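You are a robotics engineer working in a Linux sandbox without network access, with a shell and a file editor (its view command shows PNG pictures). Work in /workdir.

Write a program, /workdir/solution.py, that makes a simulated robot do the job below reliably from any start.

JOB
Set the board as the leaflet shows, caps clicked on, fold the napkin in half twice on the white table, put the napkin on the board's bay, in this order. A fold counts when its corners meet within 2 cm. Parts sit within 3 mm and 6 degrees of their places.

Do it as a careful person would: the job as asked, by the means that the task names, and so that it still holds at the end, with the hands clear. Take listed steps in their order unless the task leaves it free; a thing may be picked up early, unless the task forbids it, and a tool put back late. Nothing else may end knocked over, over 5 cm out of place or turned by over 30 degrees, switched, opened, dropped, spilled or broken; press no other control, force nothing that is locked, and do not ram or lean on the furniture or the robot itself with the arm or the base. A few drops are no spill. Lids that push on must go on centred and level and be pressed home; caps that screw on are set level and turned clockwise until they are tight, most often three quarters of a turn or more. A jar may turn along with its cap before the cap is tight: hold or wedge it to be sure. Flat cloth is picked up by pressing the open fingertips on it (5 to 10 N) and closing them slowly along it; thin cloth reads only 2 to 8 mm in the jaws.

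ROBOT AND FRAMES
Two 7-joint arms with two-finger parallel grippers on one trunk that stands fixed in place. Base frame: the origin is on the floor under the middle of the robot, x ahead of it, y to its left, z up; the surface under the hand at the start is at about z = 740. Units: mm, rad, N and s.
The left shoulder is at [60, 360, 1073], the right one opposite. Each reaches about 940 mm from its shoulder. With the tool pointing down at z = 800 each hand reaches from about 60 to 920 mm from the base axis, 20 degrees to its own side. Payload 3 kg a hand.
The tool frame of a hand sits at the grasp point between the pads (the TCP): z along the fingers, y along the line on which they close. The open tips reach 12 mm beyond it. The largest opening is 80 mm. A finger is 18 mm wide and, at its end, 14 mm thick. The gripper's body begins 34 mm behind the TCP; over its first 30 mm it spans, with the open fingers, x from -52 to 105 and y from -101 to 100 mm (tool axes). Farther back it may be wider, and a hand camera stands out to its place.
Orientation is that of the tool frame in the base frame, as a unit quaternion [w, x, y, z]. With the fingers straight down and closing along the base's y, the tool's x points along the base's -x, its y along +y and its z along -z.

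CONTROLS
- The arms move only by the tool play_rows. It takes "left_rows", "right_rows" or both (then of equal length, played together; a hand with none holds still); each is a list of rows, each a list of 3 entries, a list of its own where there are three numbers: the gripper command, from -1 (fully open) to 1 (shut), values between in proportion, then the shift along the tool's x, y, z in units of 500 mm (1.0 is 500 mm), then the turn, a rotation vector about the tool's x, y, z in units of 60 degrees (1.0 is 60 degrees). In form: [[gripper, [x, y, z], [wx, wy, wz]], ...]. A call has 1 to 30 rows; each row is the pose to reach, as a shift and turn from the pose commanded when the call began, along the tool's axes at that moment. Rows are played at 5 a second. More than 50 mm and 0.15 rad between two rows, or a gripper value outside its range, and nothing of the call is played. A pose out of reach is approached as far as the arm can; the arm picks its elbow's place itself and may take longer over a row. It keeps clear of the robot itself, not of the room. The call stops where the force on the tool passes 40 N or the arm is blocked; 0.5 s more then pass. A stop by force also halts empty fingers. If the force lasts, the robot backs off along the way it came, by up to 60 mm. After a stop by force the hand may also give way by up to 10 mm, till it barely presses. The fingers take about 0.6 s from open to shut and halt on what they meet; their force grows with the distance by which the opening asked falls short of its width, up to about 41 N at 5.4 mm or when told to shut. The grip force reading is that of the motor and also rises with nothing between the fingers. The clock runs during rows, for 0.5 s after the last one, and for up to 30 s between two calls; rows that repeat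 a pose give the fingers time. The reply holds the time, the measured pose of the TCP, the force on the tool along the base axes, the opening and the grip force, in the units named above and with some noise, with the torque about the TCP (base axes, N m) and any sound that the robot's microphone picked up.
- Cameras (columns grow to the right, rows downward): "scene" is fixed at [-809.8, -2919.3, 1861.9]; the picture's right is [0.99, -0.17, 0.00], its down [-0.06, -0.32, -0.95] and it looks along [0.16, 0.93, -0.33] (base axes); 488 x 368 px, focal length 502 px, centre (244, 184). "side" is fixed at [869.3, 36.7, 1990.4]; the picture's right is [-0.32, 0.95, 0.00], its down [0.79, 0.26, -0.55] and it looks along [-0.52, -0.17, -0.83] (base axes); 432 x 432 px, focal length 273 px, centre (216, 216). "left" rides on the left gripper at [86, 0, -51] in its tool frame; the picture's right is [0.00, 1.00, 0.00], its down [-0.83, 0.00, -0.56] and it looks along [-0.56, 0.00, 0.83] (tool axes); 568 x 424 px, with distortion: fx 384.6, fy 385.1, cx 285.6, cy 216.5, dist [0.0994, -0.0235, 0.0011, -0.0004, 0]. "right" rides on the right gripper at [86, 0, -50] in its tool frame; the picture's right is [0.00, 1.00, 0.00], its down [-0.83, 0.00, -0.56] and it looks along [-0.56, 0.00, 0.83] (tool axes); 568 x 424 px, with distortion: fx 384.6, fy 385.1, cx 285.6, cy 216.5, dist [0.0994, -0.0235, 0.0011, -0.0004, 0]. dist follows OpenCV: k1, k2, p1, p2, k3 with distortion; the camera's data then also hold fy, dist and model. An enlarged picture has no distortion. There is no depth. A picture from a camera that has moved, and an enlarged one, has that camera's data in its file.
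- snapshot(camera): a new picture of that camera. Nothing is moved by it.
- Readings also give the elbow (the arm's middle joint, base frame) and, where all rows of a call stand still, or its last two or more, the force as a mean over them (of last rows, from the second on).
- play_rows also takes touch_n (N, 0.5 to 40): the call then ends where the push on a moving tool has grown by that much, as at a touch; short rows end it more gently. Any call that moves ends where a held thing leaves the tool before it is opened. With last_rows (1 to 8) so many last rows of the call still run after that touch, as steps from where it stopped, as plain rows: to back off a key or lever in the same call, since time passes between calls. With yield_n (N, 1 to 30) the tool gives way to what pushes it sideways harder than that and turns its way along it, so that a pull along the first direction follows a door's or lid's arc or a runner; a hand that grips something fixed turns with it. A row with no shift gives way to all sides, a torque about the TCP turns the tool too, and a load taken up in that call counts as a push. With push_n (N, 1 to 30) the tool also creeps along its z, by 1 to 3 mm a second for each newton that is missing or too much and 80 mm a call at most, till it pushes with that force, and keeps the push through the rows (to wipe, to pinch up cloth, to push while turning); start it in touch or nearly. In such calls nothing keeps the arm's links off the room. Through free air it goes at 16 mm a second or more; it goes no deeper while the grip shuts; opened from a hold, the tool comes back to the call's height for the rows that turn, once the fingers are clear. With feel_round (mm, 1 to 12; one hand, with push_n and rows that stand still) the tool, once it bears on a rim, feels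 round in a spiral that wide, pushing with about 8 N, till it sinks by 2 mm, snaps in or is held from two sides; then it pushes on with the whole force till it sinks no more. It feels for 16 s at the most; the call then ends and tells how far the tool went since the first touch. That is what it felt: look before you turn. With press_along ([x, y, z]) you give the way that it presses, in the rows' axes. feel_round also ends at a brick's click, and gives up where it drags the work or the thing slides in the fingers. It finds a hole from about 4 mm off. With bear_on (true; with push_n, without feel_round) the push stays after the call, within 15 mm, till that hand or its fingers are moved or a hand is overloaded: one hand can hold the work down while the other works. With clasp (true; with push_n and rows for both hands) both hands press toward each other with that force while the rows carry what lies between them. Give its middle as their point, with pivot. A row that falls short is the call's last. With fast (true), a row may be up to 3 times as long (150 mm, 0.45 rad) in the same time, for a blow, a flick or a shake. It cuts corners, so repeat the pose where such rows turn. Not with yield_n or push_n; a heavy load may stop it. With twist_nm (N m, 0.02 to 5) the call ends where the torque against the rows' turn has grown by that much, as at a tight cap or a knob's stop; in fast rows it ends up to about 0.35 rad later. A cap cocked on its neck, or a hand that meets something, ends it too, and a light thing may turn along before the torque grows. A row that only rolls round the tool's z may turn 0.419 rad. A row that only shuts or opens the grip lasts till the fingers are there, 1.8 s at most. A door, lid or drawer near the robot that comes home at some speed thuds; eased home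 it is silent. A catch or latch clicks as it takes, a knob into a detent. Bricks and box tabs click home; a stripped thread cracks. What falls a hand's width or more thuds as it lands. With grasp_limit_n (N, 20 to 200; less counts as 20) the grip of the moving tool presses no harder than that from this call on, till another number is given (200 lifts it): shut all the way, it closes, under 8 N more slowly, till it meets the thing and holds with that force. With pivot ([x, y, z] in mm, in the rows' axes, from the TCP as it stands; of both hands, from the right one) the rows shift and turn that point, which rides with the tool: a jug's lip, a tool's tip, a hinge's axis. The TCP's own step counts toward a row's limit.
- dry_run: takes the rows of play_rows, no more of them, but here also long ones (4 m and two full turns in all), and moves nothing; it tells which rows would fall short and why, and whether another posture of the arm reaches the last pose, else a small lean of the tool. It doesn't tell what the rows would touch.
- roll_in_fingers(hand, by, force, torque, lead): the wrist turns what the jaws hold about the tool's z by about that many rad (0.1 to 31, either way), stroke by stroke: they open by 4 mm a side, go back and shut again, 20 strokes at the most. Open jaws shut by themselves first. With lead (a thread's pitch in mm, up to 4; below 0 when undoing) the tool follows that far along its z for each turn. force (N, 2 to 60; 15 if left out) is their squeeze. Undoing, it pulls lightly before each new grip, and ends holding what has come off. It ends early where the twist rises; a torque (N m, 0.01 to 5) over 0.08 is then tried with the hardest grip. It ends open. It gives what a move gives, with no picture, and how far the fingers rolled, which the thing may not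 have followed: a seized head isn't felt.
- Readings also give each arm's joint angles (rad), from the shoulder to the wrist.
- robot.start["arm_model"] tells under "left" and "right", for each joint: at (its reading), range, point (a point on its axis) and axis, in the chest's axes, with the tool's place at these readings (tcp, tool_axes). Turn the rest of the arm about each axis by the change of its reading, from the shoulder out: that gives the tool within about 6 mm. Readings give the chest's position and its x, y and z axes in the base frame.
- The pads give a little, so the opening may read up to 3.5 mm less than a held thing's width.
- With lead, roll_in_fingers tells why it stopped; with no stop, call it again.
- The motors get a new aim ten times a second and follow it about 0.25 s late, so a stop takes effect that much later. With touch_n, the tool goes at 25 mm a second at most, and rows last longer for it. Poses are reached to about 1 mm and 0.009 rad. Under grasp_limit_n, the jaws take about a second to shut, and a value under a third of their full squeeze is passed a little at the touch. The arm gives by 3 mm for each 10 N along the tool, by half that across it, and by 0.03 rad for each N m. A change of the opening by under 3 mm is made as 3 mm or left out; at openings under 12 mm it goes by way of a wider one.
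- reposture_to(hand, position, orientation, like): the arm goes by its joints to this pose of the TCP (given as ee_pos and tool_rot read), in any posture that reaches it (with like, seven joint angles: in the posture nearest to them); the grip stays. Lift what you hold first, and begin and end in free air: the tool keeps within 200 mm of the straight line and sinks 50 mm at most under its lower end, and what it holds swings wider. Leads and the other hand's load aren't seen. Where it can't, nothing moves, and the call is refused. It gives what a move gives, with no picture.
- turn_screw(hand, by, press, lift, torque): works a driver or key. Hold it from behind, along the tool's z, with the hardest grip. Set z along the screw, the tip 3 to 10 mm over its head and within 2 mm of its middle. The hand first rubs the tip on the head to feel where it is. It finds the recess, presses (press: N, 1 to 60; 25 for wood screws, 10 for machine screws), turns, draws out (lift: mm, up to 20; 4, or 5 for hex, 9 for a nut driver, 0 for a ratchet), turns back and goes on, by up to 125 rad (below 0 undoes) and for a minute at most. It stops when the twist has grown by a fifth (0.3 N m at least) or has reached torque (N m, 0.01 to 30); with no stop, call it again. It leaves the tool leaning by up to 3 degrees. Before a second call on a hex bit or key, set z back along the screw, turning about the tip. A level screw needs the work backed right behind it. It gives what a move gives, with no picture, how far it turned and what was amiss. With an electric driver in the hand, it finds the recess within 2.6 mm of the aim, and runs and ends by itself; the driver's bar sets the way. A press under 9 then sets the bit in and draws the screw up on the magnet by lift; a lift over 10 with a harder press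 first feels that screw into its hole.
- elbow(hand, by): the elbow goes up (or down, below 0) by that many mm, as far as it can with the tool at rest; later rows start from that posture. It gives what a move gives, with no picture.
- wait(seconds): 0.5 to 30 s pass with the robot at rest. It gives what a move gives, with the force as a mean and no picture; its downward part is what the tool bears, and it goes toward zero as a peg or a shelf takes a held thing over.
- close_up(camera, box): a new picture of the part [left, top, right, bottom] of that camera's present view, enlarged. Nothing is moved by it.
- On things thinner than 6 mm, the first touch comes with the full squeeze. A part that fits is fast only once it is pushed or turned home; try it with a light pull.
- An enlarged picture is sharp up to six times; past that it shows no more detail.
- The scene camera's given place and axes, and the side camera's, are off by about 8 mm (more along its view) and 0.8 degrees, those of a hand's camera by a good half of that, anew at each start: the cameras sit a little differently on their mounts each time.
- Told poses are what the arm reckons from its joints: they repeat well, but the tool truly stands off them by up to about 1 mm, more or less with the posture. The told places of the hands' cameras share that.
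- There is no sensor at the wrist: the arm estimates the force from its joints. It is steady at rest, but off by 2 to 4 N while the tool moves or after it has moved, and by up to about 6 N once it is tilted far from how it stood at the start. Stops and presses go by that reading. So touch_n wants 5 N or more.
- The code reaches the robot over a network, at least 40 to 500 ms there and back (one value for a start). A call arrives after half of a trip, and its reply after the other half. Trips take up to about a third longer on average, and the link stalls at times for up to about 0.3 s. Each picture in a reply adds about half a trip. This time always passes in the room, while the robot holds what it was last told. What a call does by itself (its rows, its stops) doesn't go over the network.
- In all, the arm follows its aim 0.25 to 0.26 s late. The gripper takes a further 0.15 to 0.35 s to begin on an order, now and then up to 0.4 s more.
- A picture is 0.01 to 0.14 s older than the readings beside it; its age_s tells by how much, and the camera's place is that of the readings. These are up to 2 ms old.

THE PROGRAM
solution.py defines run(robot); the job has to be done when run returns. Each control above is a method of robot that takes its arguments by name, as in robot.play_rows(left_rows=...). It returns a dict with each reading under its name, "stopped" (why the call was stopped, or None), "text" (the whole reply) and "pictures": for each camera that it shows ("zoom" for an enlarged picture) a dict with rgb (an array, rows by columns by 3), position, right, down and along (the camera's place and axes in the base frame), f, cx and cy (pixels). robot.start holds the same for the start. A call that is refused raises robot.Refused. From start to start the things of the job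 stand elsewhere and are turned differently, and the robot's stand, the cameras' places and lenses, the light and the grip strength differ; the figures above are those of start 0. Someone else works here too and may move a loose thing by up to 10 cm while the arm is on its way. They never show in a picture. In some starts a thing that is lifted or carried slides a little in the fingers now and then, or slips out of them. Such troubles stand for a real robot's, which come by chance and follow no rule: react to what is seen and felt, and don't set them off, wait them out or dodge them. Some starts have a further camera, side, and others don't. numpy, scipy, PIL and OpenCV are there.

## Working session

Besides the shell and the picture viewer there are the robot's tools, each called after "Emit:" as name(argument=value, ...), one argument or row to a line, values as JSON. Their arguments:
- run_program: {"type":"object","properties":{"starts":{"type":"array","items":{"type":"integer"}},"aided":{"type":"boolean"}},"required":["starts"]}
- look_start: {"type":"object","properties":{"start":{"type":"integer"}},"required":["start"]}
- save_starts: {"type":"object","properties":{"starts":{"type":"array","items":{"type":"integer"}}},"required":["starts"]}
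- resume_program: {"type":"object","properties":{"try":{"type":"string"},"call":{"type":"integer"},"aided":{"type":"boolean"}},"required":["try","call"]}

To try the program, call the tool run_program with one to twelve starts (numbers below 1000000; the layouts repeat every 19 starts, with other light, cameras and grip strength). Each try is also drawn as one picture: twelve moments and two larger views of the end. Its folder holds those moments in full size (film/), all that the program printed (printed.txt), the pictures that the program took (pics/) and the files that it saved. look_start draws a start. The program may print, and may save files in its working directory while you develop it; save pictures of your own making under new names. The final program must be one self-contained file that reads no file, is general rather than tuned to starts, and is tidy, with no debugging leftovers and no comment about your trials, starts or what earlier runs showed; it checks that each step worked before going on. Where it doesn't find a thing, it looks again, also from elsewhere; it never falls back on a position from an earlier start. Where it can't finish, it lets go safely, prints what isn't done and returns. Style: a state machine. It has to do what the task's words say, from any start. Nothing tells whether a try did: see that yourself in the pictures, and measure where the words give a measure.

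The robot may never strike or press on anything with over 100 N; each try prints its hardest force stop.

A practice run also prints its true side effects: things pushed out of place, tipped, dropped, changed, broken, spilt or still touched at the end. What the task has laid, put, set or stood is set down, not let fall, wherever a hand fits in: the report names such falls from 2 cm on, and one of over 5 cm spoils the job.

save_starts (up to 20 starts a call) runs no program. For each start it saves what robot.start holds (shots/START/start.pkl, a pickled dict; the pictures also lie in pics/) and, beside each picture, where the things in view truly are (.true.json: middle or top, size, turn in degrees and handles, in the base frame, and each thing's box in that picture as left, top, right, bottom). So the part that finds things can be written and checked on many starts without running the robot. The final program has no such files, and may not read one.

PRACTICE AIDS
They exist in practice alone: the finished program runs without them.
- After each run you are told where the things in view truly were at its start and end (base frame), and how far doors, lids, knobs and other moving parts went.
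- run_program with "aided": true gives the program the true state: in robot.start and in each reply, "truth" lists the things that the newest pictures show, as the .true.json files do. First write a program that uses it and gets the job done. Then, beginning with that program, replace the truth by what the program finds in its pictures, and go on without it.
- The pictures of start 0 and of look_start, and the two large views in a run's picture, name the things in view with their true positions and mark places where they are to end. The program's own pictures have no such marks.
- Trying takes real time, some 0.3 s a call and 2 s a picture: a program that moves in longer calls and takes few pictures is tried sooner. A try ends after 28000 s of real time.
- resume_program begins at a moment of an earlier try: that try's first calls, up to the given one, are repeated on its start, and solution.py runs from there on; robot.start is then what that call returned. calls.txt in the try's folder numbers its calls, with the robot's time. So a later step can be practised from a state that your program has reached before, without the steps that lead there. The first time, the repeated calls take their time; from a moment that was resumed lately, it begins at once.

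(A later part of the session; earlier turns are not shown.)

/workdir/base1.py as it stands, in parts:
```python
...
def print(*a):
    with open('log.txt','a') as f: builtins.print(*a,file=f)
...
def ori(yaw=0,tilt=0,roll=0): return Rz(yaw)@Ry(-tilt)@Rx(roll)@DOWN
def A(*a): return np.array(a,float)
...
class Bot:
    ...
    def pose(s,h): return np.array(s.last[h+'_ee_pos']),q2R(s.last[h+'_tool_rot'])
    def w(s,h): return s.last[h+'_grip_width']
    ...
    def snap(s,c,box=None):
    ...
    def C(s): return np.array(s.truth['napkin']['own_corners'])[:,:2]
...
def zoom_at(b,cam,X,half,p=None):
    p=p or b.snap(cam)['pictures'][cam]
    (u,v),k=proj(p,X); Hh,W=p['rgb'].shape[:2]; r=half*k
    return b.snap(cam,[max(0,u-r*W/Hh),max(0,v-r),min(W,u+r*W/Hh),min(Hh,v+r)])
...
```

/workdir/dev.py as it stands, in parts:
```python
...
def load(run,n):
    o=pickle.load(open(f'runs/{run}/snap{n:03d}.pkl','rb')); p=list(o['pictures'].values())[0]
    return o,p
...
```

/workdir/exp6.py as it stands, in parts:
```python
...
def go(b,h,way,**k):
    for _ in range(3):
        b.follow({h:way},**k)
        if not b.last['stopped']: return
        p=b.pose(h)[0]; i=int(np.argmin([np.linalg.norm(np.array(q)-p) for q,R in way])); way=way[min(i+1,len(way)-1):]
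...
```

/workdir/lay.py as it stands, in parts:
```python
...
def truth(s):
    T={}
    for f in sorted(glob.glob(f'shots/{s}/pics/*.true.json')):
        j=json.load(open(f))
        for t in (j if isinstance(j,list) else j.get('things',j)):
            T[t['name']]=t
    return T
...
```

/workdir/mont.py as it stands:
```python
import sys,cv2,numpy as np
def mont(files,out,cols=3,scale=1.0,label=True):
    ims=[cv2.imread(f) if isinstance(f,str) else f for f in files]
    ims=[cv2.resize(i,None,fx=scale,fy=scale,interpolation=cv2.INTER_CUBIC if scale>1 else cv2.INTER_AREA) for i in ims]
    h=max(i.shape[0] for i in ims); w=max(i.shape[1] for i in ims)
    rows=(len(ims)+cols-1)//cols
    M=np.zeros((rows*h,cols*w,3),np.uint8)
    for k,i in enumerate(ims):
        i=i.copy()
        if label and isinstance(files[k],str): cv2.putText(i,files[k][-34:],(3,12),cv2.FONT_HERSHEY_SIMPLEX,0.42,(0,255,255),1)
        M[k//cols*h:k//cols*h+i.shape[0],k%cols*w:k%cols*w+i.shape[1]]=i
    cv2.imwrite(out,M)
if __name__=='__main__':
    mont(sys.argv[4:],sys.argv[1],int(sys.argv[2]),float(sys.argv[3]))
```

Emit:
run_program(
  starts=[361,366,367,378,380,385,386,397,399,404,405,416],
  aided=true,
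)

```text
start 361: the program ran to its end; ended at 121 s after 55 calls; force stops 0; side effects: none; picture: runs/025_start361/film.png
truly, at the start (base frame, mm): small martini glass middle [675.0, 222.0, 796.0], turned 63.0 degrees; copper cup middle [652.0, -3.0, 761.0], turned 176.0 degrees; olive dish middle [451.0, -311.0, 753.0], turned 174.0 degrees; vermouth atomiser middle [384.0, -330.0, 778.0], turned -99.0 degrees; small carafe middle [777.0, -339.0, 784.0], turned -33.0 degrees; carafe stopper middle [765.0, 179.0, 752.0], turned 30.0 degrees; atomiser cap middle [721.0, -190.0, 752.0], turned -12.0 degrees; napkin middle [478.0, 105.0, 740.0], its own corners [[345.0, 241.0, 741.0], [341.0, -19.0, 742.0], [604.0, -26.0, 741.0], [608.0, 234.0, 741.0]], 100% lying open; white table top [675.0, 410.0, 740.0], turned 90.0 degrees; board's bay top [450.0, -160.0, 753.0], turned -90.0 degrees; small holder middle [660.0, 104.0, 746.0], turned -90.0 degrees; plum bitters bottle middle [607.0, -495.0, 792.0], turned 12.0 degrees; lemon bitters bottle middle [525.0, -495.0, 792.0], turned 12.0 degrees; orange bitters bottle middle [690.0, -495.0, 792.0], turned 0.0 degrees; martini board middle [515.0, -160.0, 751.0], turned -90.0 degrees; bitters caddy middle [615.0, -680.0, 764.0], turned -90.0 degrees
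truly, at the end (base frame, mm): small martini glass middle [675.0, 222.0, 796.0], turned 63.0 degrees; copper cup middle [652.0, -3.0, 761.0], turned 176.0 degrees; olive dish middle [451.0, -311.0, 753.0], turned 174.0 degrees; vermouth atomiser middle [384.0, -330.0, 778.0], turned -99.0 degrees; small carafe middle [777.0, -339.0, 784.0], turned -33.0 degrees; napkin middle [450.0, -152.0, 757.0], its own corners [[373.0, -116.0, 760.0], [390.0, -89.0, 754.0], [391.0, -92.0, 755.0], [395.0, -83.0, 755.0]], 28% lying open; white table top [675.0, 410.0, 740.0], turned 90.0 degrees; board's bay top [450.0, -160.0, 753.0], turned -90.0 degrees; martini board middle [515.0, -160.0, 751.0], turned -90.0 degrees; green dasher middle [464.0, -570.0, 772.0], turned 90.0 degrees; orange dasher middle [464.0, -520.0, 772.0], turned 90.0 degrees; red dust cap middle [412.0, -570.0, 757.0], turned 90.0 degrees; blue dust cap middle [412.0, -520.0, 757.0], turned 90.0 degrees; purple dasher middle [464.0, -620.0, 772.0], turned 90.0 degrees; yellow dust cap middle [412.0, -620.0, 757.0], turned 90.0 degrees; lemon bitters bottle middle [525.0, -495.0, 792.0], turned 12.0 degrees

start 366: the program ran to its end; ended at 112 s after 55 calls; force stops 0; side effects: none; picture: runs/025_start366/film.png
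truly, at the start (base frame, mm): small martini glass middle [817.0, 171.0, 796.0], turned 115.0 degrees; copper cup middle [769.0, -1.0, 761.0], turned -139.0 degrees; olive dish middle [547.0, -333.0, 753.0], turned -118.0 degrees; vermouth atomiser middle [438.0, -355.0, 778.0], turned -178.0 degrees; small carafe middle [777.0, -99.0, 784.0], turned 155.0 degrees; carafe stopper middle [727.0, 289.0, 752.0], turned 71.0 degrees; atomiser cap middle [782.0, 162.0, 752.0], turned 30.0 degrees; napkin middle [517.0, 113.0, 740.0], its own corners [[362.0, 224.0, 741.0], [402.0, -32.0, 742.0], [662.0, 5.0, 741.0], [622.0, 262.0, 741.0]], 100% lying open; white table top [725.0, 410.0, 740.0], turned 90.0 degrees; board's bay top [500.0, -160.0, 753.0], turned -90.0 degrees; small holder middle [717.0, 124.0, 746.0], turned -83.0 degrees; martini board middle [565.0, -160.0, 751.0], turned -90.0 degrees; plum bitters bottle middle [657.0, -495.0, 792.0], turned 12.0 degrees; lemon bitters bottle middle [575.0, -495.0, 792.0], turned 12.0 degrees; orange bitters bottle middle [740.0, -495.0, 792.0], turned 0.0 degrees; leaflet middle [937.0, -104.0, 873.0], turned -94.0 degrees
truly, at the end (base frame, mm): small martini glass middle [817.0, 171.0, 796.0], turned 115.0 degrees; copper cup middle [769.0, -1.0, 761.0], turned -139.0 degrees; olive dish middle [547.0, -333.0, 753.0], turned -118.0 degrees; vermouth atomiser middle [438.0, -355.0, 778.0], turned -178.0 degrees; small carafe middle [777.0, -99.0, 784.0], turned 155.0 degrees; napkin middle [498.0, -154.0, 758.0], its own corners [[437.0, -102.0, 762.0], [450.0, -77.0, 754.0], [443.0, -81.0, 754.0], [452.0, -89.0, 756.0]], 27% lying open; white table top [725.0, 410.0, 740.0], turned 90.0 degrees; board's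 bay top [500.0, -160.0, 753.0], turned -90.0 degrees; martini board middle [565.0, -160.0, 751.0], turned -90.0 degrees; red dust cap middle [462.0, -570.0, 757.0], turned 90.0 degrees; blue dust cap middle [462.0, -520.0, 757.0], turned 90.0 degrees; yellow dust cap middle [462.0, -620.0, 757.0], turned 90.0 degrees; green dasher middle [514.0, -570.0, 772.0], turned 90.0 degrees; orange dasher middle [514.0, -520.0, 772.0], turned 90.0 degrees; purple dasher middle [514.0, -620.0, 772.0], turned 90.0 degrees; purple dust cap middle [462.0, -670.0, 757.0], turned 90.0 degrees

start 367: the program ran to its end; ended at 114 s after 54 calls; force stops 0; side effects: none; picture: runs/025_start367/film.png
truly, at the start (base frame, mm): small martini glass middle [814.0, 234.0, 796.0], turned 113.0 degrees; copper cup middle [731.0, -46.0, 761.0], turned 79.0 degrees; olive dish middle [473.0, -387.0, 753.0], turned 62.0 degrees; vermouth atomiser middle [561.0, -405.0, 778.0], turned 94.0 degrees; small carafe middle [714.0, -374.0, 784.0], turned -126.0 degrees; carafe stopper middle [737.0, 184.0, 752.0], turned 158.0 degrees; atomiser cap middle [798.0, 13.0, 752.0], turned -44.0 degrees; napkin middle [521.0, 96.0, 740.0], its own corners [[396.0, 239.0, 741.0], [377.0, -20.0, 742.0], [639.0, -42.0, 741.0], [658.0, 217.0, 741.0]], 100% lying open; white table top [725.0, 360.0, 740.0], turned 90.0 degrees; board's bay top [500.0, -210.0, 753.0], turned -90.0 degrees; martini board middle [565.0, -210.0, 751.0], turned -90.0 degrees; small holder middle [710.0, 54.0, 746.0], turned -90.0 degrees; lemon bitters bottle middle [575.0, -545.0, 792.0], turned 12.0 degrees; plum bitters bottle middle [657.0, -545.0, 792.0], turned 12.0 degrees; orange bitters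 bottle middle [740.0, -545.0, 792.0], turned 0.0 degrees; green t-shirt middle [554.0, 551.0, 753.0], its own corners (two of the hem, then the upper outer ends) [[748.0, 326.0, 742.0], [749.0, 747.0, 741.0], [429.0, 805.0, 752.0], [444.0, 318.0, 776.0]], the middle of its top edge [417.0, 562.0, 743.0], 45% lying open
truly, at the end (base frame, mm): small martini glass middle [814.0, 234.0, 796.0], turned 113.0 degrees; copper cup middle [731.0, -46.0, 761.0], turned 79.0 degrees; olive dish middle [473.0, -387.0, 753.0], turned 62.0 degrees; vermouth atomiser middle [561.0, -405.0, 778.0], turned 94.0 degrees; small carafe middle [714.0, -374.0, 784.0], turned -126.0 degrees; napkin middle [498.0, 1.0, 744.0], its own corners [[408.0, 15.0, 742.0], [439.0, 59.0, 741.0], [434.0, 58.0, 741.0], [436.0, 64.0, 742.0]], 30% lying open; white table top [725.0, 360.0, 740.0], turned 90.0 degrees; board's bay top [500.0, -210.0, 753.0], turned -90.0 degrees; martini board middle [565.0, -210.0, 751.0], turned -90.0 degrees; blue dust cap middle [462.0, -570.0, 757.0], turned 90.0 degrees; red dust cap middle [462.0, -620.0, 757.0], turned 90.0 degrees; orange dasher middle [514.0, -570.0, 772.0], turned 90.0 degrees; green dasher middle [514.0, -620.0, 772.0], turned 90.0 degrees; yellow dust cap middle [462.0, -670.0, 757.0], turned 90.0 degrees; lemon bitters bottle middle [575.0, -545.0, 792.0], turned 12.0 degrees; purple dasher middle [514.0, -670.0, 772.0], turned 90.0 degrees

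start 378: the program ran to its end; ended at 102 s after 55 calls; force stops 0; side effects: none; picture: runs/025_start378/film.png
truly, at the start (base frame, mm): small martini glass middle [758.0, 89.0, 796.0], turned 47.0 degrees; copper cup middle [646.0, 294.0, 761.0], turned 114.0 degrees; olive dish middle [359.0, -368.0, 753.0], turned 112.0 degrees; vermouth atomiser middle [708.0, -419.0, 778.0], turned 26.0 degrees; small carafe middle [433.0, -362.0, 784.0], turned 0.0 degrees; carafe stopper middle [641.0, 171.0, 752.0], turned 93.0 degrees; atomiser cap middle [642.0, 218.0, 752.0], turned 118.0 degrees; napkin middle [462.0, 66.0, 740.0], its own corners [[313.0, 185.0, 741.0], [340.0, -73.0, 742.0], [601.0, -50.0, 741.0], [575.0, 209.0, 741.0]], 100% lying open; white table top [675.0, 360.0, 740.0], turned 90.0 degrees; board's bay top [450.0, -210.0, 753.0], turned -90.0 degrees; lemon bitters bottle middle [525.0, -545.0, 792.0], turned 12.0 degrees; martini board middle [515.0, -210.0, 751.0], turned -90.0 degrees; plum bitters bottle middle [607.0, -545.0, 792.0], turned 12.0 degrees; orange dasher middle [464.0, -570.0, 772.0], turned 90.0 degrees; orange bitters bottle middle [690.0, -545.0, 792.0], turned 0.0 degrees; small holder middle [660.0, 54.0, 746.0], turned -90.0 degrees
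truly, at the end (base frame, mm): small martini glass middle [758.0, 89.0, 796.0], turned 47.0 degrees; copper cup middle [646.0, 294.0, 761.0], turned 114.0 degrees; olive dish middle [359.0, -368.0, 753.0], turned 112.0 degrees; vermouth atomiser middle [708.0, -419.0, 778.0], turned 26.0 degrees; small carafe middle [433.0, -362.0, 784.0], turned 0.0 degrees; carafe stopper middle [641.0, 171.0, 752.0], turned 93.0 degrees; atomiser cap middle [642.0, 218.0, 752.0], turned 118.0 degrees; napkin middle [449.0, -197.0, 758.0], its own corners [[384.0, -143.0, 762.0], [387.0, -139.0, 754.0], [387.0, -138.0, 755.0], [394.0, -131.0, 765.0]], 26% lying open; white table top [675.0, 360.0, 740.0], turned 90.0 degrees; board's bay top [453.0, -230.0, 753.0], turned -87.0 degrees; martini board middle [518.0, -227.0, 751.0], turned -87.0 degrees; orange dasher middle [464.0, -570.0, 772.0], turned 90.0 degrees; blue dust cap middle [412.0, -570.0, 757.0], turned 90.0 degrees; lemon bitters bottle middle [525.0, -545.0, 792.0], turned 12.0 degrees; green dasher middle [464.0, -620.0, 772.0], turned 90.0 degrees; red dust cap middle [412.0, -620.0, 757.0], turned 90.0 degrees

start 380: the program ran to its end; ended at 125 s after 55 calls; force stops 0; side effects: none; picture: runs/025_start380/film.png
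truly, at the start (base frame, mm): small martini glass middle [675.0, 222.0, 796.0], turned 63.0 degrees; copper cup middle [652.0, -3.0, 761.0], turned 176.0 degrees; olive dish middle [451.0, -311.0, 753.0], turned 174.0 degrees; vermouth atomiser middle [384.0, -330.0, 778.0], turned -99.0 degrees; small carafe middle [777.0, -339.0, 784.0], turned -33.0 degrees; carafe stopper middle [765.0, 179.0, 752.0], turned 30.0 degrees; atomiser cap middle [721.0, -190.0, 752.0], turned -12.0 degrees; napkin middle [478.0, 105.0, 740.0], its own corners [[345.0, 241.0, 741.0], [341.0, -19.0, 742.0], [604.0, -26.0, 741.0], [608.0, 234.0, 741.0]], 100% lying open; white table top [675.0, 410.0, 740.0], turned 90.0 degrees; board's bay top [450.0, -160.0, 753.0], turned -90.0 degrees; small holder middle [660.0, 104.0, 746.0], turned -90.0 degrees; lemon bitters bottle middle [525.0, -495.0, 792.0], turned 12.0 degrees; martini board middle [515.0, -160.0, 751.0], turned -90.0 degrees; plum bitters bottle middle [607.0, -495.0, 792.0], turned 12.0 degrees; orange dasher middle [464.0, -520.0, 772.0], turned 90.0 degrees; orange bitters bottle middle [690.0, -495.0, 792.0], turned 0.0 degrees
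truly, at the end (base frame, mm): small martini glass middle [675.0, 222.0, 796.0], turned 63.0 degrees; copper cup middle [652.0, -3.0, 761.0], turned 176.0 degrees; olive dish middle [451.0, -311.0, 753.0], turned 174.0 degrees; vermouth atomiser middle [384.0, -330.0, 778.0], turned -99.0 degrees; small carafe middle [777.0, -339.0, 784.0], turned -33.0 degrees; napkin middle [458.0, -144.0, 758.0], its own corners [[402.0, -87.0, 765.0], [407.0, -64.0, 754.0], [404.0, -74.0, 755.0], [417.0, -76.0, 756.0]], 27% lying open; white table top [675.0, 410.0, 740.0], turned 90.0 degrees; board's bay top [450.0, -160.0, 753.0], turned -90.0 degrees; martini board middle [515.0, -160.0, 751.0], turned -90.0 degrees; green dasher middle [464.0, -570.0, 772.0], turned 90.0 degrees; orange dasher middle [464.0, -520.0, 772.0], turned 90.0 degrees; red dust cap middle [412.0, -570.0, 757.0], turned 90.0 degrees; blue dust cap middle [412.0, -520.0, 757.0], turned 90.0 degrees; purple dasher middle [464.0, -620.0, 772.0], turned 90.0 degrees; yellow dust cap middle [412.0, -620.0, 757.0], turned 90.0 degrees; lemon bitters bottle middle [525.0, -495.0, 792.0], turned 12.0 degrees

start 385: the program ran to its end; ended at 103 s after 46 calls; force stops 0; side effects: none; picture: runs/025_start385/film.png
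truly, at the start (base frame, mm): small martini glass middle [817.0, 171.0, 796.0], turned 115.0 degrees; copper cup middle [769.0, -1.0, 761.0], turned -139.0 degrees; olive dish middle [547.0, -333.0, 753.0], turned -118.0 degrees; vermouth atomiser middle [438.0, -355.0, 778.0], turned -178.0 degrees; small carafe middle [777.0, -99.0, 784.0], turned 155.0 degrees; carafe stopper middle [727.0, 289.0, 752.0], turned 71.0 degrees; atomiser cap middle [782.0, 162.0, 752.0], turned 30.0 degrees; napkin middle [517.0, 113.0, 740.0], its own corners [[362.0, 224.0, 741.0], [402.0, -32.0, 742.0], [662.0, 5.0, 741.0], [622.0, 262.0, 741.0]], 100% lying open; white table top [725.0, 410.0, 740.0], turned 90.0 degrees; board's bay top [500.0, -160.0, 753.0], turned -90.0 degrees; small holder middle [717.0, 124.0, 746.0], turned -83.0 degrees; martini board middle [565.0, -160.0, 751.0], turned -90.0 degrees; lemon bitters bottle middle [575.0, -495.0, 792.0], turned 12.0 degrees; plum bitters bottle middle [657.0, -495.0, 792.0], turned 12.0 degrees; leaflet middle [937.0, -104.0, 873.0], turned -94.0 degrees; orange bitters bottle middle [740.0, -495.0, 792.0], turned 0.0 degrees
truly, at the end (base frame, mm): small martini glass middle [817.0, 171.0, 796.0], turned 115.0 degrees; copper cup middle [769.0, -1.0, 761.0], turned -139.0 degrees; olive dish middle [547.0, -333.0, 753.0], turned -118.0 degrees; vermouth atomiser middle [438.0, -355.0, 778.0], turned -178.0 degrees; small carafe middle [777.0, -99.0, 784.0], turned 155.0 degrees; atomiser cap middle [782.0, 162.0, 752.0], turned 30.0 degrees; napkin middle [498.0, 64.0, 747.0], its own corners [[560.0, 3.0, 745.0], [561.0, 19.0, 741.0], [560.0, 7.0, 741.0], [556.0, 1.0, 741.0]], 26% lying open; white table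 top [725.0, 410.0, 740.0], turned 90.0 degrees; board's bay top [500.0, -160.0, 753.0], turned -90.0 degrees; martini board middle [565.0, -160.0, 751.0], turned -90.0 degrees; red dust cap middle [462.0, -570.0, 757.0], turned 90.0 degrees; blue dust cap middle [462.0, -520.0, 757.0], turned 90.0 degrees; yellow dust cap middle [462.0, -620.0, 757.0], turned 90.0 degrees; green dasher middle [514.0, -570.0, 772.0], turned 90.0 degrees; orange dasher middle [514.0, -520.0, 772.0], turned 90.0 degrees; purple dasher middle [514.0, -620.0, 772.0], turned 90.0 degrees

start 386: the program ran to its end; ended at 100 s after 46 calls; force stops 0; side effects: none; picture: runs/025_start386/film.png
truly, at the start (base frame, mm): small martini glass middle [814.0, 234.0, 796.0], turned 113.0 degrees; copper cup middle [731.0, -46.0, 761.0], turned 79.0 degrees; olive dish middle [473.0, -387.0, 753.0], turned 62.0 degrees; vermouth atomiser middle [561.0, -405.0, 778.0], turned 94.0 degrees; small carafe middle [714.0, -374.0, 784.0], turned -126.0 degrees; carafe stopper middle [737.0, 184.0, 752.0], turned 158.0 degrees; atomiser cap middle [798.0, 13.0, 752.0], turned -44.0 degrees; napkin middle [521.0, 96.0, 740.0], its own corners [[396.0, 239.0, 741.0], [377.0, -20.0, 742.0], [639.0, -42.0, 741.0], [658.0, 217.0, 741.0]], 100% lying open; white table top [725.0, 360.0, 740.0], turned 90.0 degrees; board's bay top [500.0, -210.0, 753.0], turned -90.0 degrees; small holder middle [710.0, 54.0, 746.0], turned -90.0 degrees; martini board middle [565.0, -210.0, 751.0], turned -90.0 degrees; lemon bitters bottle middle [575.0, -545.0, 792.0], turned 12.0 degrees; plum bitters bottle middle [657.0, -545.0, 792.0], turned 12.0 degrees; orange bitters bottle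 middle [740.0, -545.0, 792.0], turned 0.0 degrees; leaflet middle [946.0, -193.0, 873.0], turned -94.0 degrees
truly, at the end (base frame, mm): small martini glass middle [814.0, 234.0, 796.0], turned 113.0 degrees; copper cup middle [731.0, -46.0, 761.0], turned 79.0 degrees; olive dish middle [473.0, -387.0, 753.0], turned 62.0 degrees; vermouth atomiser middle [561.0, -405.0, 778.0], turned 94.0 degrees; small carafe middle [714.0, -374.0, 784.0], turned -126.0 degrees; napkin middle [500.0, -223.0, 761.0], its own corners [[560.0, -289.0, 764.0], [550.0, -273.0, 754.0], [552.0, -281.0, 754.0], [545.0, -288.0, 754.0]], 25% lying open; white table top [725.0, 360.0, 740.0], turned 90.0 degrees; board's bay top [500.0, -210.0, 753.0], turned -90.0 degrees; martini board middle [565.0, -210.0, 751.0], turned -90.0 degrees; blue dust cap middle [462.0, -570.0, 757.0], turned 90.0 degrees; red dust cap middle [462.0, -620.0, 757.0], turned 90.0 degrees; orange dasher middle [514.0, -570.0, 772.0], turned 90.0 degrees; green dasher middle [514.0, -620.0, 772.0], turned 90.0 degrees; lemon bitters bottle middle [575.0, -545.0, 792.0], turned 12.0 degrees; yellow dust cap middle [462.0, -670.0, 757.0], turned 90.0 degrees; purple dasher middle [514.0, -670.0, 772.0], turned 90.0 degrees

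start 397: the program ran to its end; ended at 97 s after 46 calls; force stops 0; side effects: none; picture: runs/025_start397/film.png
truly, at the start (base frame, mm): small martini glass middle [758.0, 90.0, 796.0], turned 47.0 degrees; copper cup middle [646.0, 294.0, 761.0], turned 114.0 degrees; olive dish middle [359.0, -368.0, 753.0], turned 112.0 degrees; vermouth atomiser middle [708.0, -418.0, 778.0], turned 26.0 degrees; small carafe middle [433.0, -362.0, 784.0], turned 0.0 degrees; carafe stopper middle [641.0, 171.0, 752.0], turned 93.0 degrees; atomiser cap middle [642.0, 218.0, 752.0], turned 118.0 degrees; napkin middle [461.0, 66.0, 740.0], its own corners [[313.0, 186.0, 741.0], [340.0, -73.0, 742.0], [601.0, -49.0, 741.0], [575.0, 209.0, 741.0]], 100% lying open; white table top [675.0, 360.0, 740.0], turned 90.0 degrees; board's bay top [450.0, -210.0, 753.0], turned -90.0 degrees; martini board middle [515.0, -210.0, 751.0], turned -90.0 degrees; small holder middle [660.0, 54.0, 746.0], turned -90.0 degrees; lemon bitters bottle middle [525.0, -545.0, 792.0], turned 12.0 degrees; plum bitters bottle middle [607.0, -545.0, 792.0], turned 12.0 degrees; orange dasher middle [464.0, -570.0, 772.0], turned 90.0 degrees
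truly, at the end (base frame, mm): small martini glass middle [758.0, 90.0, 796.0], turned 47.0 degrees; copper cup middle [646.0, 294.0, 761.0], turned 114.0 degrees; olive dish middle [359.0, -368.0, 753.0], turned 112.0 degrees; vermouth atomiser middle [708.0, -418.0, 778.0], turned 26.0 degrees; small carafe middle [433.0, -362.0, 784.0], turned 0.0 degrees; carafe stopper middle [641.0, 171.0, 752.0], turned 93.0 degrees; atomiser cap middle [642.0, 218.0, 752.0], turned 118.0 degrees; napkin middle [455.0, -180.0, 764.0], its own corners [[516.0, -250.0, 754.0], [512.0, -113.0, 758.0], [518.0, -228.0, 754.0], [514.0, -250.0, 754.0]], 30% lying open; white table top [675.0, 360.0, 740.0], turned 90.0 degrees; board's bay top [450.0, -210.0, 753.0], turned -90.0 degrees; martini board middle [515.0, -210.0, 751.0], turned -90.0 degrees; orange dasher middle [464.0, -570.0, 772.0], turned 90.0 degrees; blue dust cap middle [412.0, -570.0, 757.0], turned 90.0 degrees; lemon bitters bottle middle [525.0, -545.0, 792.0], turned 12.0 degrees; green dasher middle [464.0, -620.0, 772.0], turned 90.0 degrees; red dust cap middle [412.0, -620.0, 757.0], turned 90.0 degrees

start 399: the program ran to its end; ended at 101 s after 53 calls; force stops 0; side effects: none; picture: runs/025_start399/film.png
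truly, at the start (base frame, mm): small martini glass middle [675.0, 221.0, 796.0], turned 63.0 degrees; copper cup middle [652.0, -4.0, 761.0], turned 176.0 degrees; olive dish middle [451.0, -311.0, 753.0], turned 173.0 degrees; vermouth atomiser middle [384.0, -331.0, 778.0], turned -99.0 degrees; small carafe middle [777.0, -339.0, 784.0], turned -33.0 degrees; carafe stopper middle [765.0, 179.0, 752.0], turned 30.0 degrees; atomiser cap middle [721.0, -190.0, 752.0], turned -12.0 degrees; napkin middle [478.0, 105.0, 740.0], its own corners [[345.0, 241.0, 741.0], [341.0, -19.0, 742.0], [604.0, -26.0, 741.0], [608.0, 234.0, 741.0]], 100% lying open; white table top [675.0, 410.0, 740.0], turned 90.0 degrees; board's bay top [450.0, -160.0, 753.0], turned -90.0 degrees; martini board middle [515.0, -160.0, 751.0], turned -90.0 degrees; small holder middle [660.0, 104.0, 746.0], turned -90.0 degrees; lemon bitters bottle middle [525.0, -495.0, 792.0], turned 12.0 degrees; plum bitters bottle middle [607.0, -495.0, 792.0], turned 12.0 degrees; orange bitters bottle middle [690.0, -495.0, 792.0], turned 0.0 degrees
truly, at the end (base frame, mm): small martini glass middle [675.0, 221.0, 796.0], turned 63.0 degrees; copper cup middle [652.0, -4.0, 761.0], turned 176.0 degrees; olive dish middle [451.0, -311.0, 753.0], turned 173.0 degrees; vermouth atomiser middle [384.0, -331.0, 778.0], turned -99.0 degrees; small carafe middle [777.0, -339.0, 784.0], turned -33.0 degrees; carafe stopper middle [765.0, 179.0, 752.0], turned 30.0 degrees; napkin middle [458.0, -126.0, 765.0], its own corners [[525.0, -118.0, 765.0], [482.0, -20.0, 756.0], [487.0, -23.0, 760.0], [525.0, -102.0, 754.0]], 28% lying open; white table top [675.0, 410.0, 740.0], turned 90.0 degrees;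 board's bay top [450.0, -160.0, 753.0], turned -90.0 degrees; martini board middle [515.0, -160.0, 751.0], turned -90.0 degrees; green dasher middle [464.0, -570.0, 772.0], turned 90.0 degrees; orange dasher middle [464.0, -520.0, 772.0], turned 90.0 degrees; red dust cap middle [412.0, -570.0, 757.0], turned 90.0 degrees; blue dust cap middle [412.0, -520.0, 757.0], turned 90.0 degrees; purple dasher middle [464.0, -620.0, 772.0], turned 90.0 degrees; yellow dust cap middle [412.0, -620.0, 757.0], turned 90.0 degrees

start 404: the program ran to its end; ended at 107 s after 54 calls; force stops 0; side effects: none; picture: runs/025_start404/film.png
truly, at the start (base frame, mm): small martini glass middle [817.0, 171.0, 796.0], turned 115.0 degrees; copper cup middle [769.0, -1.0, 761.0], turned -139.0 degrees; olive dish middle [547.0, -333.0, 753.0], turned -118.0 degrees; vermouth atomiser middle [438.0, -355.0, 778.0], turned -178.0 degrees; small carafe middle [777.0, -99.0, 784.0], turned 155.0 degrees; carafe stopper middle [727.0, 289.0, 752.0], turned 71.0 degrees; atomiser cap middle [782.0, 162.0, 752.0], turned 30.0 degrees; napkin middle [517.0, 113.0, 740.0], its own corners [[362.0, 224.0, 741.0], [402.0, -32.0, 742.0], [662.0, 5.0, 741.0], [622.0, 262.0, 741.0]], 100% lying open; white table top [725.0, 410.0, 740.0], turned 90.0 degrees; board's bay top [500.0, -160.0, 753.0], turned -90.0 degrees; martini board middle [565.0, -160.0, 751.0], turned -90.0 degrees; small holder middle [717.0, 124.0, 746.0], turned -83.0 degrees; lemon bitters bottle middle [575.0, -495.0, 792.0], turned 12.0 degrees; plum bitters bottle middle [657.0, -495.0, 792.0], turned 12.0 degrees; orange bitters bottle middle [740.0, -495.0, 792.0], turned 0.0 degrees
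truly, at the end (base frame, mm): small martini glass middle [817.0, 171.0, 796.0], turned 115.0 degrees; copper cup middle [769.0, -1.0, 761.0], turned -139.0 degrees; olive dish middle [547.0, -333.0, 753.0], turned -118.0 degrees; vermouth atomiser middle [438.0, -355.0, 778.0], turned -178.0 degrees; small carafe middle [777.0, -99.0, 784.0], turned 155.0 degrees; atomiser cap middle [782.0, 162.0, 752.0], turned 30.0 degrees; napkin middle [495.0, -154.0, 758.0], its own corners [[552.0, -94.0, 763.0], [543.0, -86.0, 764.0], [543.0, -88.0, 764.0], [553.0, -90.0, 762.0]], 25% lying open; white table top [725.0, 410.0, 740.0], turned 90.0 degrees; board's bay top [504.0, -187.0, 753.0], turned -87.0 degrees; martini board middle [568.0, -183.0, 751.0], turned -87.0 degrees; red dust cap middle [462.0, -570.0, 757.0], turned 90.0 degrees; blue dust cap middle [462.0, -520.0, 757.0], turned 90.0 degrees; yellow dust cap middle [462.0, -620.0, 757.0], turned 90.0 degrees; green dasher middle [514.0, -570.0, 772.0], turned 90.0 degrees; orange dasher middle [514.0, -520.0, 772.0], turned 90.0 degrees; purple dasher middle [514.0, -620.0, 772.0], turned 90.0 degrees

start 405: the program ran to its end; ended at 97 s after 51 calls; force stops 0; side effects: none; picture: runs/025_start405/film.png
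truly, at the start (base frame, mm): small martini glass middle [814.0, 234.0, 796.0], turned 113.0 degrees; copper cup middle [731.0, -46.0, 761.0], turned 79.0 degrees; olive dish middle [473.0, -387.0, 753.0], turned 62.0 degrees; vermouth atomiser middle [561.0, -405.0, 778.0], turned 94.0 degrees; small carafe middle [714.0, -374.0, 784.0], turned -126.0 degrees; carafe stopper middle [737.0, 184.0, 752.0], turned 158.0 degrees; atomiser cap middle [798.0, 13.0, 752.0], turned -44.0 degrees; napkin middle [521.0, 96.0, 740.0], its own corners [[396.0, 239.0, 741.0], [377.0, -20.0, 742.0], [639.0, -42.0, 741.0], [658.0, 217.0, 741.0]], 100% lying open; white table top [725.0, 360.0, 740.0], turned 90.0 degrees; board's bay top [500.0, -210.0, 753.0], turned -90.0 degrees; martini board middle [565.0, -210.0, 751.0], turned -90.0 degrees; small holder middle [710.0, 54.0, 746.0], turned -90.0 degrees; lemon bitters bottle middle [575.0, -545.0, 792.0], turned 12.0 degrees; plum bitters bottle middle [657.0, -545.0, 792.0], turned 12.0 degrees; orange bitters bottle middle [740.0, -545.0, 792.0], turned 0.0 degrees
truly, at the end (base frame, mm): small martini glass middle [814.0, 234.0, 796.0], turned 113.0 degrees; copper cup middle [731.0, -46.0, 761.0], turned 79.0 degrees; olive dish middle [473.0, -387.0, 753.0], turned 62.0 degrees; vermouth atomiser middle [561.0, -405.0, 778.0], turned 94.0 degrees; small carafe middle [714.0, -374.0, 784.0], turned -126.0 degrees; napkin middle [488.0, -180.0, 761.0], its own corners [[421.0, -149.0, 775.0], [425.0, -121.0, 748.0], [423.0, -117.0, 752.0], [436.0, -124.0, 775.0]], 28% lying open; white table top [725.0, 360.0, 740.0], turned 90.0 degrees; board's bay top [507.0, -242.0, 753.0], turned -85.0 degrees; martini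 board middle [571.0, -236.0, 751.0], turned -85.0 degrees; blue dust cap middle [462.0, -570.0, 757.0], turned 90.0 degrees; red dust cap middle [462.0, -620.0, 757.0], turned 90.0 degrees; orange dasher middle [514.0, -570.0, 772.0], turned 90.0 degrees; green dasher middle [514.0, -620.0, 772.0], turned 90.0 degrees; yellow dust cap middle [462.0, -670.0, 757.0], turned 90.0 degrees; lemon bitters bottle middle [575.0, -545.0, 792.0], turned 12.0 degrees; purple dasher middle [514.0, -670.0, 772.0], turned 90.0 degrees

start 416: the program ran to its end; ended at 75 s after 42 calls; force stops 0; side effects: none; picture: runs/025_start416/film.png
truly, at the start (base frame, mm): small martini glass middle [758.0, 90.0, 796.0], turned 47.0 degrees; copper cup middle [646.0, 294.0, 761.0], turned 114.0 degrees; olive dish middle [359.0, -368.0, 753.0], turned 112.0 degrees; vermouth atomiser middle [708.0, -418.0, 778.0], turned 26.0 degrees; small carafe middle [433.0, -362.0, 784.0], turned 0.0 degrees; carafe stopper middle [641.0, 171.0, 752.0], turned 93.0 degrees; atomiser cap middle [642.0, 218.0, 752.0], turned 118.0 degrees; napkin middle [461.0, 66.0, 740.0], its own corners [[313.0, 186.0, 741.0], [340.0, -73.0, 742.0], [601.0, -49.0, 741.0], [575.0, 209.0, 741.0]], 100% lying open; white table top [675.0, 360.0, 740.0], turned 90.0 degrees; board's bay top [450.0, -210.0, 753.0], turned -90.0 degrees; small holder middle [660.0, 54.0, 746.0], turned -90.0 degrees; martini board middle [515.0, -210.0, 751.0], turned -90.0 degrees; lemon bitters bottle middle [525.0, -545.0, 792.0], turned 12.0 degrees; plum bitters bottle middle [607.0, -545.0, 792.0], turned 12.0 degrees; orange dasher middle [464.0, -570.0, 772.0], turned 90.0 degrees; orange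 bitters bottle middle [690.0, -545.0, 792.0], turned 0.0 degrees
truly, at the end (base frame, mm): small martini glass middle [758.0, 90.0, 796.0], turned 47.0 degrees; copper cup middle [646.0, 294.0, 761.0], turned 114.0 degrees; olive dish middle [359.0, -368.0, 753.0], turned 112.0 degrees; vermouth atomiser middle [708.0, -418.0, 778.0], turned 26.0 degrees; small carafe middle [433.0, -362.0, 784.0], turned 0.0 degrees; napkin middle [465.0, -188.0, 765.0], its own corners [[504.0, -275.0, 766.0], [504.0, -167.0, 754.0], [505.0, -254.0, 756.0], [505.0, -270.0, 754.0]], 27% lying open; board's bay top [450.0, -210.0, 753.0], turned -90.0 degrees; martini board middle [515.0, -210.0, 751.0], turned -90.0 degrees; orange dasher middle [464.0, -570.0, 772.0], turned 90.0 degrees; blue dust cap middle [412.0, -570.0, 757.0], turned 90.0 degrees; lemon bitters bottle middle [525.0, -545.0, 792.0], turned 12.0 degrees; green dasher middle [464.0, -620.0, 772.0], turned 90.0 degrees; red dust cap middle [412.0, -620.0, 757.0], turned 90.0 degrees; purple dasher middle [464.0, -670.0, 772.0], turned 90.0 degrees; yellow dust cap middle [412.0, -670.0, 757.0], turned 90.0 degrees; dasher holder middle [438.0, -695.0, 747.0], turned -90.0 degrees
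```

```bash
cd /workdir; python cl.py 025 0.5 | grep -v "^  !!.*left the tool" | grep -v "fold1\|front\|drag\|turned" | cut -c1-150; python - <<'E'
import glob,pickle,cv2,numpy as np
from mont import mont
ims=[]
for k in (2,5,6,7):
  for d in sorted(glob.glob('runs/025_*')):
    f=d+'/snap%03d.pkl'%k
    p=list(pickle.load(open(f,'rb'))['pictures'].values())[0]
    im=cv2.resize((255*(p['rgb'][...,::-1]/255.)**0.7).astype(np.uint8),(488,368))[40:340,90:400].copy()
    cv2.putText(im,d[-3:]+'/%d'%k,(4,24),0,0.9,(0,255,255),2); ims.append(im)
mont(ims,'v/a.png',12,0.5)
E
```

```text
== runs/025_start361
{}
     held 5.6 5.3
  fold2       [[515,4,749],[515,10,741],[516,9,742],[510,-3,741]] 761.0 0.27 spread 14 | 80.0/0.0
  press       [[394,126,749],[396,121,741],[395,121,742],[400,133,741]] 761.0 0.27 spread 13 | 48.4/1.3
  swept       [[398,121,751],[400,118,741],[398,118,742],[404,130,741]] 768.0 0.24 spread 15 | 5.9/8.4
  bay         [[373,-116,760],[390,-89,754],[391,-92,755],[395,-83,755]] 773.0 0.28 spread 40 | 79.7/0.0
== runs/025_start366
{'wr': 60, 'ins': 46}
     held 5.9 7.3
  fold2       [[555,-3,745],[558,-5,741],[565,-4,741],[556,-9,742]] 767.0 0.27 spread 11 | 79.9/0.0
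  press       [[445,117,748],[452,122,741],[445,121,741],[452,125,742]] 775.0 0.26 spread 12 | 60.7/1.0
  swept       [[447,111,748],[452,117,741],[445,118,742],[455,119,742]] 773.0 0.23 spread 13 | 9.6/19.3
  bay         [[437,-102,762],[450,-77,754],[443,-81,754],[452,-89,756]] 784.0 0.27 spread 29 | 79.5/0.0
== runs/025_start367
{'wr': 38, 'ins': 24}
     held 5.3 7.5
  fold2       [[557,-52,744],[561,-47,741],[566,-47,742],[560,-56,742]] 770.0 0.27 spread 11 | 80.1/0.0
  press       [[441,75,746],[446,72,741],[441,72,741],[445,80,742]] 755.0 0.27 spread 9 | 37.7/0.9
  swept       [[412,41,748],[443,74,741],[438,73,741],[440,78,742]] 761.0 0.27 spread 47 | 3.7/0.1
  bay         [[408,15,742],[439,59,741],[434,58,741],[436,64,742]] 761.0 0.3 spread 56 | 79.7/0.0
== runs/025_start378
{'wr': 54, 'ins': 40, 'fr': 28}
     held 5.5 4.4
  fold2       [[512,-51,749],[511,-47,741],[514,-46,741],[509,-57,741]] 762.0 0.27 spread 12 | 79.6/0.1
  press       [[392,76,748],[396,73,741],[392,72,741],[396,82,741]] 760.0 0.27 spread 11 | 54.1/2.0
  swept       [[390,68,749],[394,63,741],[390,62,741],[393,72,741]] 767.0 0.21 spread 10 | 8.6/18.6
  bay         [[384,-143,762],[387,-139,754],[387,-138,755],[394,-131,765]] 778.0 0.26 spread 16 | 80.1/0.0
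== runs/025_start380
{'wr': 72, 'ins': 58}
     held 5.3 6.4
  fold2       [[513,-2,748],[512,3,741],[516,3,742],[510,-8,741]] 762.0 0.27 spread 13 | 80.0/0.1
  press       [[394,125,748],[398,120,741],[395,120,742],[400,131,741]] 761.0 0.27 spread 12 | 72.4/1.1
  swept       [[398,120,752],[398,117,741],[396,120,742],[401,130,741]] 778.0 0.2 spread 15 | 5.1/7.9
  bay         [[402,-87,765],[407,-64,754],[404,-74,755],[417,-76,756]] 778.0 0.27 spread 26 | 79.6/0.0
== runs/025_start385
{'turn': 0, 'wr': 56, 'ins': 50, 'fr': 12, 'rr': 3, 'er': 8}
     held 5.5 7.9
  fold2       [[555,4,744],[559,1,741],[564,1,742],[557,0,742]] 771.0 0.28 spread 10 | 80.0/0.1
  press       [[556,5,744],[560,1,741],[564,1,742],[557,0,742]] 772.0 0.28 spread 9 | 55.5/0.0
  swept       [[563,42,778],[541,23,741],[556,18,750],[557,23,770]] 778.0 0.23 spread 47 | 8.0/2.9
  bay         [[560,3,745],[561,19,741],[560,7,741],[556,1,741]] 773.0 0.26 spread 19 | 80.0/0.0
== runs/025_start386
{'turn': 0, 'wr': 56, 'ins': 50, 'fr': 22, 'rr': 3, 'er': 8}
     held 5.5 6.1
  fold2       [[562,-51,744],[562,-47,741],[567,-47,741],[559,-57,741]] 767.0 0.27 spread 13 | 79.9/0.0
  press       [[562,-51,744],[562,-48,741],[567,-47,741],[560,-57,741]] 767.0 0.27 spread 12 | 55.4/0.1
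  swept       [[572,-16,783],[545,-59,741],[554,-59,749],[544,-63,748]] 787.0 0.23 spread 66 | 6.0/0.7
  bay         [[560,-289,764],[550,-273,754],[552,-281,754],[545,-288,754]] 788.0 0.25 spread 21 | 79.9/0.0
== runs/025_start397
{'turn': 0, 'wr': 66, 'ins': 60, 'fr': 12, 'rr': 3, 'er': 8}
     held 5.5 4.9
  fold2       [[503,-42,745],[509,-48,741],[515,-48,742],[506,-48,742]] 767.0 0.28 spread 14 | 79.6/0.1
  press       [[503,-42,745],[509,-48,741],[515,-48,742],[506,-48,742]] 766.0 0.28 spread 14 | 64.7/0.1
  swept       [[497,-31,776],[487,-30,741],[491,-35,749],[497,-36,773]] 785.0 0.22 spread 36 | 6.6/0.3
  bay         [[516,-250,754],[512,-113,758],[518,-228,754],[514,-250,754]] 790.0 0.3 spread 137 | 80.0/0.1
== runs/025_start399
{'turn': 90, 'wr': 54, 'ins': 46, 'rr': 2, 'er': 6}
     held 5.7 4.9
  fold2       [[508,-1,744],[511,4,741],[517,3,742],[509,-7,741]] 764.0 0.27 spread 13 | 79.9/0.2
  press       [[518,117,748],[514,118,741],[514,124,742],[525,116,741]] 764.0 0.27 spread 14 | 53.8/0.0
  swept       [[515,117,754],[509,127,741],[509,134,742],[520,127,741]] 778.0 0.23 spread 22 | 5.7/4.6
  bay         [[525,-118,765],[482,-20,756],[487,-23,760],[525,-102,754]] 792.0 0.28 spread 107 | 79.5/0.1
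== runs/025_start404
{'turn': 90, 'wr': 42, 'rr': 2, 'er': 6}
     held 5.8 6.9
  fold2       [[562,1,748],[560,2,741],[566,2,742],[559,-7,741]] 765.0 0.27 spread 11 | 79.7/0.0
  press       [[565,124,750],[566,120,741],[566,126,742],[575,119,742]] 763.0 0.26 spread 14 | 41.9/0.7
  swept       [[563,120,749],[560,122,741],[560,128,742],[569,122,742]] 768.0 0.24 spread 11 | 8.0/9.8
  bay         [[552,-94,763],[543,-86,764],[543,-88,764],[553,-90,762]] 781.0 0.25 spread 12 | 79.4/0.1
== runs/025_start405
{'iron': 0, 'wr': 60, 'ins': 46, 'dx': -30}
     held 5.6 6.0
  fold2       [[560,-41,757],[560,-48,741],[564,-48,742],[557,-51,742]] 771.0 0.28 spread 18 | 80.1/0.1
  press       [[443,68,756],[449,75,741],[444,75,742],[450,77,742]] 767.0 0.28 spread 18 | 60.4/0.5
  swept       [[436,58,754],[448,67,741],[444,67,742],[447,69,742]] 782.0 0.21 spread 20 | 5.6/6.8
  bay         [[421,-149,775],[425,-121,748],[423,-117,752],[436,-124,775]] 782.0 0.28 spread 39 | 80.1/0.2
== runs/025_start416
{'iron': 0, 'turn': 0, 'wr': 56, 'ins': 50, 'fr': 12, 'rr': 3, 'er': 8, 'dx': 30}
     held 5.5 7.3
  fold2       [[510,-47,755],[511,-44,741],[515,-44,742],[508,-56,741]] 763.0 0.27 spread 17 | 80.0/0.1
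  press       [[510,-48,755],[511,-44,741],[515,-44,742],[508,-56,741]] 763.0 0.27 spread 16 | 55.4/0.1
  swept       [[515,3,790],[506,-13,741],[507,-15,752],[506,-16,751]] 790.0 0.22 spread 52 | 3.5/43.5
  bay         [[504,-275,766],[504,-167,754],[505,-254,756],[505,-270,754]] 787.0 0.27 spread 109 | 80.0/0.2
```

View /workdir/v/a.png

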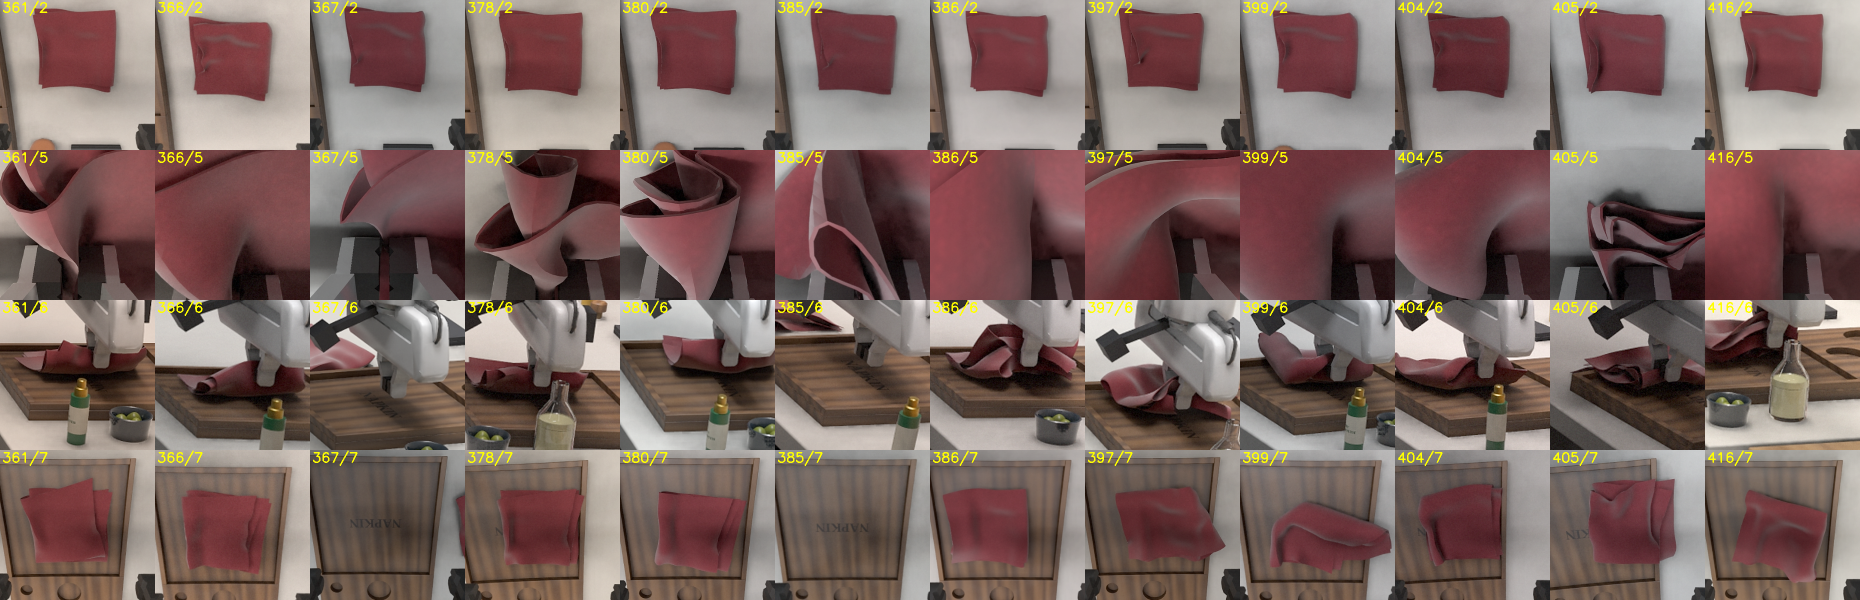

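```bash
cd /workdir
sed -n 42,50p runs/025_start361/calls.txt; cat > exp8.py <<'E'
def rel(b,tag,X):
    zoom_at(b,'scene',X,95,SC[0]); C=np.array(b.truth['napkin']['own_corners']); print('REL',tag,(C-C[1]).astype(int).tolist(),b.w('left'))
SC=[]
def main(b):
    h='left'; b.g[h]=4; SC.append(b.snap('scene')['pictures']['scene']); p=b.pose(h)[0]; B=A(515,-160)
    for dy,z in ((0,770),(-5,790),(-50,792),(-100,792),(-150,792),(-200,792)):
        go(b,h,[([p[0],p[1]+dy,z],ori(0))],step=10); rel(b,(dy,z),[p[0],p[1]+dy+45,765])
E
cat base1.py exp_cloth.py exp5.py exp6.py exp7.py exp8.py > solution.py
```

```text
42 99.0 s play_rows
43 100.6 s play_rows
44 100.9 s close_up
45 105.0 s play_rows
46 106.4 s play_rows
47 106.7 s close_up
48 108.2 s play_rows
49 113.0 s play_rows
50 113.3 s close_up
```

Emit:
resume_program(
  try="025_start361",
  call=47,
  aided=true,
)

```text
start 361: the program ran to its end; ended at 121 s after 14 calls; force stops 0; side effects: mb napkin is still touched; picture: runs/026_start361/film.png
truly, at the start (base frame, mm): small martini glass middle [675.0, 222.0, 796.0], turned 63.0 degrees; copper cup middle [652.0, -3.0, 761.0], turned 176.0 degrees; olive dish middle [451.0, -311.0, 753.0], turned 174.0 degrees; vermouth atomiser middle [384.0, -330.0, 778.0], turned -99.0 degrees; small carafe middle [777.0, -339.0, 784.0], turned -33.0 degrees; carafe stopper middle [765.0, 179.0, 752.0], turned 30.0 degrees; atomiser cap middle [721.0, -190.0, 752.0], turned -12.0 degrees; napkin middle [478.0, 105.0, 740.0], its own corners [[345.0, 241.0, 741.0], [341.0, -19.0, 742.0], [604.0, -26.0, 741.0], [608.0, 234.0, 741.0]], 100% lying open; white table top [675.0, 410.0, 740.0], turned 90.0 degrees; board's bay top [450.0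, -160.0, 753.0], turned -90.0 degrees; small holder middle [660.0, 104.0, 746.0], turned -90.0 degrees; plum bitters bottle middle [607.0, -495.0, 792.0], turned 12.0 degrees; lemon bitters bottle middle [525.0, -495.0, 792.0], turned 12.0 degrees; orange bitters bottle middle [690.0, -495.0, 792.0], turned 0.0 degrees; martini board middle [515.0, -160.0, 751.0], turned -90.0 degrees; bitters caddy middle [615.0, -680.0, 764.0], turned -90.0 degrees
truly, at the end (base frame, mm): small martini glass middle [675.0, 222.0, 796.0], turned 63.0 degrees; copper cup middle [652.0, -3.0, 761.0], turned 176.0 degrees; olive dish middle [451.0, -311.0, 753.0], turned 174.0 degrees; vermouth atomiser middle [384.0, -330.0, 778.0], turned -99.0 degrees; small carafe middle [777.0, -339.0, 784.0], turned -33.0 degrees; carafe stopper middle [765.0, 179.0, 752.0], turned 30.0 degrees; napkin middle [455.0, -133.0, 765.0], its own corners [[377.0, -102.0, 761.0], [395.0, -76.0, 754.0], [394.0, -77.0, 754.0], [398.0, -68.0, 754.0]], 24% lying open; board's bay top [450.0, -160.0, 753.0], turned -90.0 degrees; martini board middle [515.0, -160.0, 751.0], turned -90.0 degrees; green dasher middle [464.0, -570.0, 772.0], turned 90.0 degrees; orange dasher middle [464.0, -520.0, 772.0], turned 90.0 degrees; red dust cap middle [412.0, -570.0, 757.0], turned 90.0 degrees; blue dust cap middle [412.0, -520.0, 757.0], turned 90.0 degrees; purple dasher middle [464.0, -620.0, 772.0], turned 90.0 degrees; yellow dust cap middle [412.0, -620.0, 757.0], turned 90.0 degrees; lemon bitters bottle middle [525.0, -495.0, 792.0], turned 12.0 degrees
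```

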